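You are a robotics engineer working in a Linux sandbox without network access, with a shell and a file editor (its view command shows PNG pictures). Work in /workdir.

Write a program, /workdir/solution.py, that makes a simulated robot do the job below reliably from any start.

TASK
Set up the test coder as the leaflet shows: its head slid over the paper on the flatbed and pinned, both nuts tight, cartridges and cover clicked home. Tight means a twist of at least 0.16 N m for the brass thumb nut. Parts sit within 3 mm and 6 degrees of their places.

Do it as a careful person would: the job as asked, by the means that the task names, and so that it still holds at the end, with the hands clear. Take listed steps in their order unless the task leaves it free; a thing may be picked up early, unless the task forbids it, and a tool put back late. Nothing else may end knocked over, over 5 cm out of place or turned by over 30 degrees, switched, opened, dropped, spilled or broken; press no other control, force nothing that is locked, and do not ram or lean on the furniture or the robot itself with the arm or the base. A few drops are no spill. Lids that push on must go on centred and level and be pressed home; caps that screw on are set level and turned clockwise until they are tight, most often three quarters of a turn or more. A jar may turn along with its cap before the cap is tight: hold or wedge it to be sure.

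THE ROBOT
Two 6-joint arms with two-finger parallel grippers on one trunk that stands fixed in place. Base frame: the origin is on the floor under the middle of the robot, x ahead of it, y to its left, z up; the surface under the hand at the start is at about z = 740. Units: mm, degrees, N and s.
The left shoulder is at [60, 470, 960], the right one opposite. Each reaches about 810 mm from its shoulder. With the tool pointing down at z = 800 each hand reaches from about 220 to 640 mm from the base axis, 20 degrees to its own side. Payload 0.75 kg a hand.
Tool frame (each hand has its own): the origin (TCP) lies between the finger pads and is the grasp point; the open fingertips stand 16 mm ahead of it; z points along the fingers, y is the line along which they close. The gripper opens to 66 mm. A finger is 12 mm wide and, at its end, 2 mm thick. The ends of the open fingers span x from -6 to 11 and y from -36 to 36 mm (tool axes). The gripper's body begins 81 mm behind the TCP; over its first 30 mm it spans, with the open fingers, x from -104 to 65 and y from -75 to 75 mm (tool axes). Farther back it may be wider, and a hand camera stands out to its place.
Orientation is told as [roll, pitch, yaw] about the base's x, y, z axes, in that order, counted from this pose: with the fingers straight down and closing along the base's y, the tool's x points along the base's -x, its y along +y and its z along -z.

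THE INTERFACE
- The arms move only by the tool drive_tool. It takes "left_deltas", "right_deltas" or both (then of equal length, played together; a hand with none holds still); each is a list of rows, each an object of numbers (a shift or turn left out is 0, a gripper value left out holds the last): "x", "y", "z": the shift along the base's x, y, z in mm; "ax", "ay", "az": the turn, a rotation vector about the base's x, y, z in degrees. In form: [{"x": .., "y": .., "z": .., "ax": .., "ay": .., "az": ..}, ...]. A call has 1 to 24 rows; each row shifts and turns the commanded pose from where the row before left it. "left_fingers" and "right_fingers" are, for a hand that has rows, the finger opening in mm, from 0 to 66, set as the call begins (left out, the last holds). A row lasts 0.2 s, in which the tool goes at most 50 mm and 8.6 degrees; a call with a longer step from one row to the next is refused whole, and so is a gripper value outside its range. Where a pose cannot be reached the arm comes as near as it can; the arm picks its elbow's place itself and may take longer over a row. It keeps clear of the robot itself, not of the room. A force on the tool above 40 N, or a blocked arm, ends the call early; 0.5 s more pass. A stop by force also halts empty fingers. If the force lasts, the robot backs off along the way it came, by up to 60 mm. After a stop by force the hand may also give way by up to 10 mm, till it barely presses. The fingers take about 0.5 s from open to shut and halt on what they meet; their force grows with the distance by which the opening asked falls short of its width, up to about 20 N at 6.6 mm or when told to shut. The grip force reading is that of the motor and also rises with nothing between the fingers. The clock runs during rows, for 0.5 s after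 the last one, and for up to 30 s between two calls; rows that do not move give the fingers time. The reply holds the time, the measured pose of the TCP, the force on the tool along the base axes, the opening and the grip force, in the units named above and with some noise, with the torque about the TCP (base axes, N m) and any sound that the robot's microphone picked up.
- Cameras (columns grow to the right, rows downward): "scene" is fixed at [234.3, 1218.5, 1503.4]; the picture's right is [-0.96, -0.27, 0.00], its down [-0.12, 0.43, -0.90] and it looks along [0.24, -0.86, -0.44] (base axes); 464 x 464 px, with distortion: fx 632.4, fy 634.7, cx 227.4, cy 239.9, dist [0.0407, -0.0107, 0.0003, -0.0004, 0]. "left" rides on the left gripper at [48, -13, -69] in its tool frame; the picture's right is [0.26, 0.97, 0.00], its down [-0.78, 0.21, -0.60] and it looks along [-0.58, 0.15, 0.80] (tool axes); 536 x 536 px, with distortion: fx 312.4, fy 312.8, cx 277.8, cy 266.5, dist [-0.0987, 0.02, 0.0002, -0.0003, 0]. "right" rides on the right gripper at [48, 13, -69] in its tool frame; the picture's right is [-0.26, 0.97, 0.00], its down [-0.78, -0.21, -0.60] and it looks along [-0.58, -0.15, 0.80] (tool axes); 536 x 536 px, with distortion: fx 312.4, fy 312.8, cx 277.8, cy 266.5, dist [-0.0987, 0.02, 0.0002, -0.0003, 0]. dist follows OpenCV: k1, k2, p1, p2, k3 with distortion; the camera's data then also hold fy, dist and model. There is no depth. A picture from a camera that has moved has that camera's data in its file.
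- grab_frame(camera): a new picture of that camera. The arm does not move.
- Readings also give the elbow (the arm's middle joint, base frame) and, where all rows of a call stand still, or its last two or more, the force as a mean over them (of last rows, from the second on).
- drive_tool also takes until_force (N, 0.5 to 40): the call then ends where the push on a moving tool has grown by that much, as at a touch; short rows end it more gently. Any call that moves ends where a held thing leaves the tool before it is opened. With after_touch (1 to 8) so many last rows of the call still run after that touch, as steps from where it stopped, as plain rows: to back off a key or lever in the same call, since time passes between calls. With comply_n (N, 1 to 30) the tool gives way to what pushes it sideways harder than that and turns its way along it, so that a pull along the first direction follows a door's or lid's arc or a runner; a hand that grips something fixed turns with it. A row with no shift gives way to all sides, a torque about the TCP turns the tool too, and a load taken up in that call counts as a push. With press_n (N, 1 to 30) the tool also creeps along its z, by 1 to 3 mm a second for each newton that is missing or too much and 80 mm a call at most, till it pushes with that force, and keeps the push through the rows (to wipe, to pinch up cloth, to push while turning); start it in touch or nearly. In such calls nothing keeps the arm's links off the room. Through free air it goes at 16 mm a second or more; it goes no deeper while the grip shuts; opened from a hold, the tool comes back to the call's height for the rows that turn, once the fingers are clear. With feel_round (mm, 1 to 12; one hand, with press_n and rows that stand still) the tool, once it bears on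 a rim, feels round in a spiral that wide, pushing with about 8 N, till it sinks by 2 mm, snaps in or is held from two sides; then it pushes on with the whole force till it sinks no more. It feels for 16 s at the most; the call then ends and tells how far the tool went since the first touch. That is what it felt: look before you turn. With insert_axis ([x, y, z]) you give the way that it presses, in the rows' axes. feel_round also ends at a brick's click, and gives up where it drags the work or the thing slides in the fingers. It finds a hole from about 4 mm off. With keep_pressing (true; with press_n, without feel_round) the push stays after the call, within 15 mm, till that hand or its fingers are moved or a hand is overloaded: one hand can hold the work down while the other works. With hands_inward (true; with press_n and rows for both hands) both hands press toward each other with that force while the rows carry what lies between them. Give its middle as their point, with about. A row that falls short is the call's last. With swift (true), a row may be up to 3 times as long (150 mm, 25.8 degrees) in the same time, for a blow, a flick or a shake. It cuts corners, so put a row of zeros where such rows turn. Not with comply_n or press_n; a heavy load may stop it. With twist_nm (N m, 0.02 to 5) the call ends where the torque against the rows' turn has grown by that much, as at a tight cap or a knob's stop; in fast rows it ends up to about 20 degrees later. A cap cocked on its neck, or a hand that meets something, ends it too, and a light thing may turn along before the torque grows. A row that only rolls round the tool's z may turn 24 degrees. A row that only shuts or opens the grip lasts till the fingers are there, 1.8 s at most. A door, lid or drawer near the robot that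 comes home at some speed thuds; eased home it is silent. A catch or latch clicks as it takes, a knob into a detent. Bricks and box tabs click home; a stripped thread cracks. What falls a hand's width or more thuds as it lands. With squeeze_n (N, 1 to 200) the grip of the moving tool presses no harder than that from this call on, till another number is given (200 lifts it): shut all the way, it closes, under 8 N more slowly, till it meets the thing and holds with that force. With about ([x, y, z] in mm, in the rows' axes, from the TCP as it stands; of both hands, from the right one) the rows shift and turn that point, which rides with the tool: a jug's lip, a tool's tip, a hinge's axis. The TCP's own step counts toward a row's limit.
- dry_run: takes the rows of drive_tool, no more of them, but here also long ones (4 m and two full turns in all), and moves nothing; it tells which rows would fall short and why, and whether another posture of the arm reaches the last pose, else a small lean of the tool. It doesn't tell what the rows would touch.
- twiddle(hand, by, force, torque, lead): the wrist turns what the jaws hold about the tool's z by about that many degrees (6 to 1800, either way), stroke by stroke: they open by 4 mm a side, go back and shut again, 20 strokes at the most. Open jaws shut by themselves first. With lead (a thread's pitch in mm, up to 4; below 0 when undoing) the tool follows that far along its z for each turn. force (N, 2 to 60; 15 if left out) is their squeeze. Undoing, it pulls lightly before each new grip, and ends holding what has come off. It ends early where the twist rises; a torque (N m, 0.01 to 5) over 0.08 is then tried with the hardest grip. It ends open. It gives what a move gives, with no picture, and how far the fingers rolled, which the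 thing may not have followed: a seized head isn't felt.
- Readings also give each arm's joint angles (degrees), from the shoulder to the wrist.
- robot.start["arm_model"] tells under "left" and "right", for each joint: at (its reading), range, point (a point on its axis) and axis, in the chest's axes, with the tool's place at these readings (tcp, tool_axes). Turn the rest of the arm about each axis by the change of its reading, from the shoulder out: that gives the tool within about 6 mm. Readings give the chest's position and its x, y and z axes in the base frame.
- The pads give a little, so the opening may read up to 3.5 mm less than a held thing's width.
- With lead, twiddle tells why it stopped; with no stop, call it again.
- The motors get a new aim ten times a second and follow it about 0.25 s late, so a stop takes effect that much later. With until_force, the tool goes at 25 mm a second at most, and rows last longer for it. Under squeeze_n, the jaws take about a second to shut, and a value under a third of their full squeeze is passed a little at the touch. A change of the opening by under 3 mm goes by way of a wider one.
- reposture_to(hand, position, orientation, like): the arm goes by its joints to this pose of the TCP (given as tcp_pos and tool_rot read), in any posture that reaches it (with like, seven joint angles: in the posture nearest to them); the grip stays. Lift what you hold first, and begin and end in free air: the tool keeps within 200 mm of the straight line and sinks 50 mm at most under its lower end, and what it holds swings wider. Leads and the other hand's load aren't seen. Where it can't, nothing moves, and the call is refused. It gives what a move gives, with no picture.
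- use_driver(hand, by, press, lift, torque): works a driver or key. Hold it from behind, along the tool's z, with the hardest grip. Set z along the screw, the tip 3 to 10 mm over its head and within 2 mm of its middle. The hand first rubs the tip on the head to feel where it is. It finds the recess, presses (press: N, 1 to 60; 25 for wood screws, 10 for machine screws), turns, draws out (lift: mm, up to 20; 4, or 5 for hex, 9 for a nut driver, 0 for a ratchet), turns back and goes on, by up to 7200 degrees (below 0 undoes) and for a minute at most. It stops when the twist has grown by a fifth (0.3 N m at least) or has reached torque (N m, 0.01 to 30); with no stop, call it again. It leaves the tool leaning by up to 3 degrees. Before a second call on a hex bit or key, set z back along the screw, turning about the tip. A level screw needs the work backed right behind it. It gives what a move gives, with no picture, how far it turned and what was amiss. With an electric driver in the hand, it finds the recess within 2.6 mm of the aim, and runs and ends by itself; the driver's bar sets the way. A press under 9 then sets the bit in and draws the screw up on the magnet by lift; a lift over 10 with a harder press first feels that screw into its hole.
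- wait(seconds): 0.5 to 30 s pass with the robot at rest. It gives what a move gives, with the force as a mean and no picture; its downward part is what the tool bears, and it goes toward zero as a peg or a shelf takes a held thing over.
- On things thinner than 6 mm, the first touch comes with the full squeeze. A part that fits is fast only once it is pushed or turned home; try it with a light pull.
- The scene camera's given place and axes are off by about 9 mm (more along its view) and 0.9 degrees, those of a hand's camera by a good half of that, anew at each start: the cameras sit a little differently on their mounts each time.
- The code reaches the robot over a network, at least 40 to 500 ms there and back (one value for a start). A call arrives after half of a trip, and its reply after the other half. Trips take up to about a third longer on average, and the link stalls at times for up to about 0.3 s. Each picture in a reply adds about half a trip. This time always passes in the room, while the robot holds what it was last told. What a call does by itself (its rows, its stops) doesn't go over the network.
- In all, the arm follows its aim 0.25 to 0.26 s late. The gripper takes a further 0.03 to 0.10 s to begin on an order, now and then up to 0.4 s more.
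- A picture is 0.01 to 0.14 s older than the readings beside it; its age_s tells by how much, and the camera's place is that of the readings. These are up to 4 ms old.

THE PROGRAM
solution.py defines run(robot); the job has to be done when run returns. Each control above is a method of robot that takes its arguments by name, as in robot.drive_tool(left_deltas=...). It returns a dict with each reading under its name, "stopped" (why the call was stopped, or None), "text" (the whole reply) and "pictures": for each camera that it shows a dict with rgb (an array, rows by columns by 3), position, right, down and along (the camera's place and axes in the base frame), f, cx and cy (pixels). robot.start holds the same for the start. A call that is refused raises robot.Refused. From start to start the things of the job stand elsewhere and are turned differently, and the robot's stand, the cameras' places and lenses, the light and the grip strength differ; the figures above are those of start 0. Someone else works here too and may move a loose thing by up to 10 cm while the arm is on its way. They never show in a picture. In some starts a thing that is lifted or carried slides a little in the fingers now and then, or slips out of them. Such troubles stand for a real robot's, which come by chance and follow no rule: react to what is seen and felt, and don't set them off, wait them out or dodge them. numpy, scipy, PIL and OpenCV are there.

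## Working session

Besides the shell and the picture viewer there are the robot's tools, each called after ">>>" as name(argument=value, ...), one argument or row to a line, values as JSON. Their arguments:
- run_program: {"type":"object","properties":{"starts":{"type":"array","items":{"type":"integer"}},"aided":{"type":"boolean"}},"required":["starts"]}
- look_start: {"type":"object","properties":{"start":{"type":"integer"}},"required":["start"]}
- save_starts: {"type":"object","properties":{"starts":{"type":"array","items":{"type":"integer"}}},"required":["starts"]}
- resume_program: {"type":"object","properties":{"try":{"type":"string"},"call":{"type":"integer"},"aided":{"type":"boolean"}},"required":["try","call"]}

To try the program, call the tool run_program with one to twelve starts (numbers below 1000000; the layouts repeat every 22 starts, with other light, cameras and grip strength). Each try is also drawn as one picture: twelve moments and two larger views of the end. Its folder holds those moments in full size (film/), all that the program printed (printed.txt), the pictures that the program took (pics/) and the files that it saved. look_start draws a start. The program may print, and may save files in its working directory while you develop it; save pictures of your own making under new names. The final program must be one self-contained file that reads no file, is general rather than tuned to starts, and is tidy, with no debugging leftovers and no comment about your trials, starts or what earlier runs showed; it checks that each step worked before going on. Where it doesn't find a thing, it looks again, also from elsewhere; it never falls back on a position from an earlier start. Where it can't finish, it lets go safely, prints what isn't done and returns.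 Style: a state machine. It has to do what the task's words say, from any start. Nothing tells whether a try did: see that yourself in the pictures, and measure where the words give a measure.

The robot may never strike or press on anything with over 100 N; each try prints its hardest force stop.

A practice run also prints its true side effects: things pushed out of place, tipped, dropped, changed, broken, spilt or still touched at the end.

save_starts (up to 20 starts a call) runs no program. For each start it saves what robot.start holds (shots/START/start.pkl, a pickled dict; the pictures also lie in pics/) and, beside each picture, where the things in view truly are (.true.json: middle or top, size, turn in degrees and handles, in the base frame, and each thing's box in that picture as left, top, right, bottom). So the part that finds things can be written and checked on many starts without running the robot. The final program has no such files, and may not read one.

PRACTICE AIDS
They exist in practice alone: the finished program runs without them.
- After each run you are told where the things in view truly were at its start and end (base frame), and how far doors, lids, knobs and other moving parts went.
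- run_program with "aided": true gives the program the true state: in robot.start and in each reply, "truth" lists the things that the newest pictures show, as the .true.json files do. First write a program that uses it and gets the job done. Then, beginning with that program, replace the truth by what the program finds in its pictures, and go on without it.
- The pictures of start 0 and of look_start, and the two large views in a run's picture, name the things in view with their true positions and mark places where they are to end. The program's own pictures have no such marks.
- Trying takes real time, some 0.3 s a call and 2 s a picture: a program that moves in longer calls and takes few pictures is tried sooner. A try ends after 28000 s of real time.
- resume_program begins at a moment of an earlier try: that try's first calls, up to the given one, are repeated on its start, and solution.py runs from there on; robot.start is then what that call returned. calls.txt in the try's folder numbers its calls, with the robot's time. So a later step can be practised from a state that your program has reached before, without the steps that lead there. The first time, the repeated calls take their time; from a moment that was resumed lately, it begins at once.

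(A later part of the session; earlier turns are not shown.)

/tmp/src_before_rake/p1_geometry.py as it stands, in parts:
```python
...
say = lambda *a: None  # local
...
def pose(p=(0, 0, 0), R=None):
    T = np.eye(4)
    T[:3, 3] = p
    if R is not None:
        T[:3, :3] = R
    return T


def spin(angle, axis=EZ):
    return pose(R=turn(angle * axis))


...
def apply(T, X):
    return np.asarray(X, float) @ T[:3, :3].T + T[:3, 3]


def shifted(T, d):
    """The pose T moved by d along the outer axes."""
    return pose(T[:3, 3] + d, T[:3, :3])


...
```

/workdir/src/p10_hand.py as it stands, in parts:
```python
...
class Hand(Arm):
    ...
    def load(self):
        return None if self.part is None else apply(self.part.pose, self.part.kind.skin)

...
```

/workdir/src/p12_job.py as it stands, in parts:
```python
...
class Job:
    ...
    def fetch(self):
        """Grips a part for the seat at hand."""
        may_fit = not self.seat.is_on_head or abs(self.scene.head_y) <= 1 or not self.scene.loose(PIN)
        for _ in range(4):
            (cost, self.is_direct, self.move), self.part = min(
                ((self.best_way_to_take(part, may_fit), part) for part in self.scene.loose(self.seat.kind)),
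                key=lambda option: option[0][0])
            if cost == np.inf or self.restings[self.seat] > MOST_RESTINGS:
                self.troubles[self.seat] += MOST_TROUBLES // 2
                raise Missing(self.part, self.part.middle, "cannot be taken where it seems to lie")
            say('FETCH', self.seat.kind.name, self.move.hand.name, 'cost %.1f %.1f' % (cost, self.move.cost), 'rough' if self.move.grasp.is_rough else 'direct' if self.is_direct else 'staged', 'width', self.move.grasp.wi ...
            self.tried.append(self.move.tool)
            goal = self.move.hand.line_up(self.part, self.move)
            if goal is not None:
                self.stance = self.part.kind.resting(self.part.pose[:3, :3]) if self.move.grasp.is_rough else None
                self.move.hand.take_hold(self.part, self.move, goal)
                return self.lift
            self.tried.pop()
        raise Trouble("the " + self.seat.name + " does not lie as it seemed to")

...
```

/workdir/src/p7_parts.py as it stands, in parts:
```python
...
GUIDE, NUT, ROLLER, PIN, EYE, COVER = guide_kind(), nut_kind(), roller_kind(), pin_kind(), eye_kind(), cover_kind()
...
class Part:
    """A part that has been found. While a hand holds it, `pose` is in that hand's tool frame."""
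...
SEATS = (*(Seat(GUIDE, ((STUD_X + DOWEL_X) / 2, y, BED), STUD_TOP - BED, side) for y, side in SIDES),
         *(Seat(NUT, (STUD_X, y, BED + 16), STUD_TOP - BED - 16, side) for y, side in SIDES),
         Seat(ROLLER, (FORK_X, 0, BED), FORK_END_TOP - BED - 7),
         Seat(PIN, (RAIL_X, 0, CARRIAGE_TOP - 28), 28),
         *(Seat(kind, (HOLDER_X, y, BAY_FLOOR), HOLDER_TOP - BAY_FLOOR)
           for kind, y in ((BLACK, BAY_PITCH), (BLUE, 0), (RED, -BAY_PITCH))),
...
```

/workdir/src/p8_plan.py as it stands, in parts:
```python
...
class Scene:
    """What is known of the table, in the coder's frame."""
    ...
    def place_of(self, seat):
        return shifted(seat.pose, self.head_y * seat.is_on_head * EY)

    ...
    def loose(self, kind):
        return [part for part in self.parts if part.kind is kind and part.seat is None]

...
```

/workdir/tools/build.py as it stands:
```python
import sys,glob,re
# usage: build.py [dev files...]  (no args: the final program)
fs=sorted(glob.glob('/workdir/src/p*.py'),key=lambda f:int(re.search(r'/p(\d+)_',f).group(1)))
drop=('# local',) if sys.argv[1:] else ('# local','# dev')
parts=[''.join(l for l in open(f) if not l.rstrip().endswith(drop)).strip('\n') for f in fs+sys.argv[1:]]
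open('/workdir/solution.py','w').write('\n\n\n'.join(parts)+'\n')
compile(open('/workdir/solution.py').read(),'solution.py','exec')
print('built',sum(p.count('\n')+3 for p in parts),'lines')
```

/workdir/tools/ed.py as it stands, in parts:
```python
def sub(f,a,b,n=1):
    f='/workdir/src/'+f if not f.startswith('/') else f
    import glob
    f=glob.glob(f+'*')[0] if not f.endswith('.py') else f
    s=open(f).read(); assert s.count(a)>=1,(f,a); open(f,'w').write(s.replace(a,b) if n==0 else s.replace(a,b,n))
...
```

```bash
cd /workdir; sed -n 232,248p runs/040_start1029/calls.txt | tr '\n' ';'; echo; for n in 276 281 283 288 290; do python3 -c "
import json,glob;d=json.load(open(glob.glob('runs/040_start1029/pics/$n*.json')[0]));print($n,d['position'],d['along'])"; done; cat dev/rec.py; ls dev
```

```text
232 556.6 s drive_tool;233 558.2 s drive_tool;234 560.3 s drive_tool;235 560.4 s grab_frame;236 576.1 s drive_tool;237 580.2 s drive_tool;238 580.4 s grab_frame;239 582.2 s drive_tool;240 583.9 s drive_tool;241 585.5 s drive_tool;242 586.8 s drive_tool;243 586.9 s grab_frame;244 589.1 s drive_tool;245 589.2 s grab_frame;246 595.7 s drive_tool;247 597.0 s drive_tool;248 599.0 s drive_tool;
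276 [292.8, -292.6, 880.9] [0.0978, 0.3905, -0.9154]
281 [296.9, -300.4, 838.4] [0.1003, 0.3911, -0.9148]
283 [297.3, -299.5, 883.4] [0.102, 0.3932, -0.9137]
288 [265.1, -209.8, 1034.9] [0.161, 0.5773, -0.8005]
290 [369.2, -207.9, 1030.3] [0.1557, 0.5764, -0.8021]
from p12_job import *  # local
# ---- development wrapper (not part of the final program) ----
import pickle, time, traceback
np.set_printoptions(precision=1,suppress=True,linewidth=200)
class Recorder:
    def __init__(s,robot):
        s._r=robot; s.start=robot.start; s.Refused=robot.Refused; s.log=[('start',{},s._strip(robot.start),0)]; s.notes=[]; s.t0=time.time(); s.views=[]; s.last=robot.start
    def _strip(s,r):
        r=dict(r); r['pictures']={c:{k:v for k,v in p.items() if k!='rgb'} for c,p in r.get('pictures',{}).items()}; return r
    def __getattr__(s,name):
        def call(**k):
            r=getattr(s._r,name)(**k); s.log.append((name,k,s._strip(r),time.time()-s.t0)); s.last=r
            odd=[l for l in r.get('text','').split('\n') if not l.startswith(('left','right','chest','time_s','stops so far'))] if name=='drive_tool' else None
            if odd: say('    REPLY',odd)
            return r
        return call
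    def flush(s,keep=0):
        while len(s.views)>keep:
            c,h,v,m,q,x=s.views.pop(0)
            s.done.append(dict(call=c,hand=h,pose=v.pose,opening=v.opening,mount=m,q=q,table_tone=v.table_tone,**{a:getattr(v,a,None) for a in('share','expected','held_fit','target')},**x))
    done=[]
    def save(s):
        s.flush(); pickle.dump((s.log,s.notes,s.done),open('log.pkl','wb'))
REC=None
def say(*a):
    with open('say.txt','a') as f: print('[%d]'%(len(REC.log)-1),*a,file=f)
_view_of=Hand.view_of
def view_of(s,picture):
    v=_view_of(s,picture)
    p=s.part; REC.flush(24)
    REC.views.append((len(REC.log)-1 if picture is not REC.start['pictures'].get(s.name) else 0,s.name,v,s.calibration.mount,s.q,dict(head_y=s.scene.head_y,held=None if p is None else (p.kind.name,p.pose),parts=[(x.kind.name,x.pose,x.seat is not None) for x in s.scene.parts if x.holder is None],leaflet=s.scene.leaflet)))
    return v
Hand.view_of=view_of
def main(robot): Job(robot).run()
def run(robot):
    global REC
    REC=Recorder(robot)
    try: main(REC)
    except Exception: traceback.print_exc(file=__import__('sys').stdout); say('CRASH',traceback.format_exc())
    finally: REC.save(); print('calls',len(REC.log),'pics',len(REC.done),'real',round(time.time()-REC.t0),'cpu',round(time.process_time()))
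P2.pkl
P3.pkl
armlog.py
base0.py
cal1.pkl
cal2.pkl
data.py
found.pkl
inhand.pkl
kin0.py
lay.py
logs.py
old_collect.py
partmodels.py
pfit.py
pmodel.py
pmodel2.py
rebuild.py
rec.py
recorder.py
startviews.pkl
v6.pkl
x_body.py
x_enter.py
x_hand.py
x_nut.py
x_servo.py
x_survey.py
```

```bash
cd /workdir; cat > solution.py <<'EOF'
def run(robot):
    print(robot.start["text"])
    print(robot.start.get("stopped"))
EOF
sed -n 39,47p runs/040_start1029/calls.txt | tr '\n' ';'; grep -n "TABLE_HEIGHT =\|TABLE_HEIGHT,\|^HOVER\|HOVER =" src/*.py | head
```

```text
39 121.9 s drive_tool;40 122.1 s grab_frame;41 127.8 s drive_tool;42 129.1 s drive_tool;43 130.3 s drive_tool;44 132.3 s drive_tool;45 138.3 s drive_tool;46 139.3 s drive_tool;47 143.0 s drive_tool;src/p6_sight.py:6:TABLE_HEIGHT = 740.0
src/p8_plan.py:6:HOVER, LET_GO = 45.0, 9.0
src/p8_plan.py:11:RAKE_GAP, RAKE_STROKE, RAKE_HOVER = 7.0, 80.0, 68.0
```

>>> resume_program(
  try="040_start1029",
  call=246,
)

```text
start 1029: the program ran to its end; ended at 594 s after 0 calls; force stops 1, the hardest at 40 N; side effects: none; picture: runs/041_start1029/film.png
truly, at the start (base frame, mm): paper guide middle [270.0, -344.0, 748.0], turned -13.0 degrees; paper guide middle [449.0, -397.0, 748.0], turned -134.0 degrees; hold-down roller middle [462.0, -250.0, 760.0], turned -90.0 degrees; lock pin middle [407.0, -156.0, 750.0], turned -19.0 degrees; photo eye middle [580.0, -233.0, 764.0], turned -27.0 degrees; brass thumb nut middle [310.0, -276.0, 748.0], turned 35.0 degrees; brass thumb nut middle [283.0, -198.0, 748.0], turned -27.0 degrees; print cartridge middle [576.0, 96.0, 770.0], turned -170.0 degrees; print cartridge middle [388.0, 372.0, 770.0], turned 107.0 degrees; print cartridge middle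 [456.0, 405.0, 770.0], turned 10.0 degrees; head cover middle [306.0, 385.0, 765.0], turned 125.0 degrees; coder head middle [474.0, 147.0, 807.0], slid to 0.0 (shut 0.0, open 215.0)
truly, at the end (base frame, mm): paper guide middle [280.0, -474.0, 748.0], turned -84.0 degrees; paper guide middle [360.0, 60.0, 770.0], turned 90.0 degrees; hold-down roller middle [462.0, -250.0, 760.0], turned -90.0 degrees; lock pin middle [407.0, -156.0, 750.0], turned -19.0 degrees; photo eye middle [580.0, -233.0, 764.0], turned -27.0 degrees; brass thumb nut middle [257.0, -277.0, 748.0], turned 161.0 degrees; print cartridge middle [576.0, 96.0, 770.0], turned -170.0 degrees; print cartridge middle [388.0, 372.0, 770.0], turned 107.0 degrees; print cartridge middle [456.0, 405.0, 770.0], turned 10.0 degrees; head cover middle [306.0, 385.0, 765.0], turned 125.0 degrees; coder head middle [474.0, 147.0, 807.0], slid to 0.0 (shut 0.0, open 215.0)
truly, parts that move: coder head slides from 0 (shut) to 215 (open) mm: 0 at the start, 0 to 0 on the way, 0 at the end
time_s: 594.0
left_tcp_pos: [333.4, 480.5, 1032.5]
left_tool_rot: [1.1, -3.4, 3.0]
left_contact_force: [0.6, 0.3, 1.4]
left_moment: [-0.05, 0.16, -0.01]
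left_gripper_width: 16.2
left_grip_force: 0.0
left_joint angles: [-1.3, -18.0, 0.0, 114.1, -1.2, 80.6, 1.9]
left_elbow: [23.6, 471.0, 1263.4]
right_tcp_pos: [307.2, -266.5, 803.7]
right_tool_rot: [-1.3, 13.9, 100.4]
right_contact_force: [-0.4, -0.8, 1.4]
right_moment: [0.06, -0.08, 0.02]
right_gripper_width: 0.1
right_grip_force: 17.0
right_joint angles: [46.9, 17.9, 0.0, 122.0, -16.1, 48.5, -42.2]
right_elbow: [164.8, -361.1, 1227.7]
right joints allow a turn about the tool's z of: [210.0, -130.0]
chest position: [-0.2, 0.0, 960.1]
chest axes: [[1.0, 0.0, 0.0], [0.0, 1.0, 0.0], [0.0, 0.0, 1.0]]
stops so far: 1, the hardest at 40 N
stopped in row 1 (right hand): the held thing left the tool; the commanded pose is now the measured one
stopped in row 1 (right hand): the held thing left the tool; the commanded pose is now the measured one
```

>>> resume_program(
  try="040_start1029",
  call=41,
)

```text
start 1029: the program ran to its end; ended at 127 s after 0 calls; force stops 0; side effects: tc guide0 is still touched; picture: runs/042_start1029/film.png
truly, at the start (base frame, mm): paper guide middle [270.0, -344.0, 748.0], turned -13.0 degrees; paper guide middle [449.0, -397.0, 748.0], turned -134.0 degrees; hold-down roller middle [462.0, -250.0, 760.0], turned -90.0 degrees; lock pin middle [407.0, -156.0, 750.0], turned -19.0 degrees; photo eye middle [580.0, -233.0, 764.0], turned -27.0 degrees; brass thumb nut middle [310.0, -276.0, 748.0], turned 35.0 degrees; brass thumb nut middle [283.0, -198.0, 748.0], turned -27.0 degrees; print cartridge middle [576.0, 96.0, 770.0], turned -170.0 degrees; print cartridge middle [388.0, 372.0, 770.0], turned 107.0 degrees; print cartridge middle [456.0, 405.0, 770.0], turned 10.0 degrees; head cover middle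 [306.0, 385.0, 765.0], turned 125.0 degrees; coder head middle [474.0, 147.0, 807.0], slid to 0.0 (shut 0.0, open 215.0)
truly, at the end (base frame, mm): paper guide middle [365.0, 69.0, 847.0], turned 90.0 degrees; paper guide middle [449.0, -397.0, 748.0], turned -134.0 degrees; hold-down roller middle [462.0, -250.0, 760.0], turned -90.0 degrees; lock pin middle [407.0, -156.0, 750.0], turned -19.0 degrees; photo eye middle [580.0, -233.0, 764.0], turned -27.0 degrees; print cartridge middle [576.0, 96.0, 770.0], turned -170.0 degrees; print cartridge middle [388.0, 372.0, 770.0], turned 107.0 degrees; print cartridge middle [456.0, 405.0, 770.0], turned 10.0 degrees; head cover middle [306.0, 385.0, 765.0], turned 125.0 degrees; coder head middle [474.0, 147.0, 807.0], slid to 0.0 (shut 0.0, open 215.0)
truly, parts that move: coder head slides from 0 (shut) to 215 (open) mm: 0 at the start, 0 to 0 on the way, 0 at the end
time_s: 127.0
left_tcp_pos: [335.5, 469.8, 1092.6]
left_tool_rot: [-0.4, -0.4, 0.1]
left_contact_force: [0.7, 0.0, 0.7]
left_moment: [-0.01, 0.0, 0.0]
left_gripper_width: 24.4
left_grip_force: 0.0
left_joint angles: [-0.2, -15.8, 0.0, 100.6, 0.4, 94.9, -0.1]
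left_elbow: [34.6, 472.0, 1264.4]
right_tcp_pos: [356.5, 71.0, 860.8]
right_tool_rot: [-5.8, 15.6, 175.1]
right_contact_force: [-5.1, -11.5, 1.1]
right_moment: [-0.14, 0.08, -0.04]
right_gripper_width: 21.1
right_grip_force: 23.9
right_joint angles: [65.3, 55.0, 0.0, 40.9, -13.2, 73.5, -108.0]
right_elbow: [179.8, -216.1, 1083.7]
right joints allow a turn about the tool's z of: [280.0, -60.0]
chest position: [-0.2, 0.0, 960.1]
chest axes: [[1.0, 0.0, 0.0], [0.0, 1.0, 0.0], [0.0, 0.0, 1.0]]
None
```

```bash
cd /workdir; cp bak/final_039.py solution.py; cmp solution.py bak/final_039.py && echo restored
```

```text
restored
```

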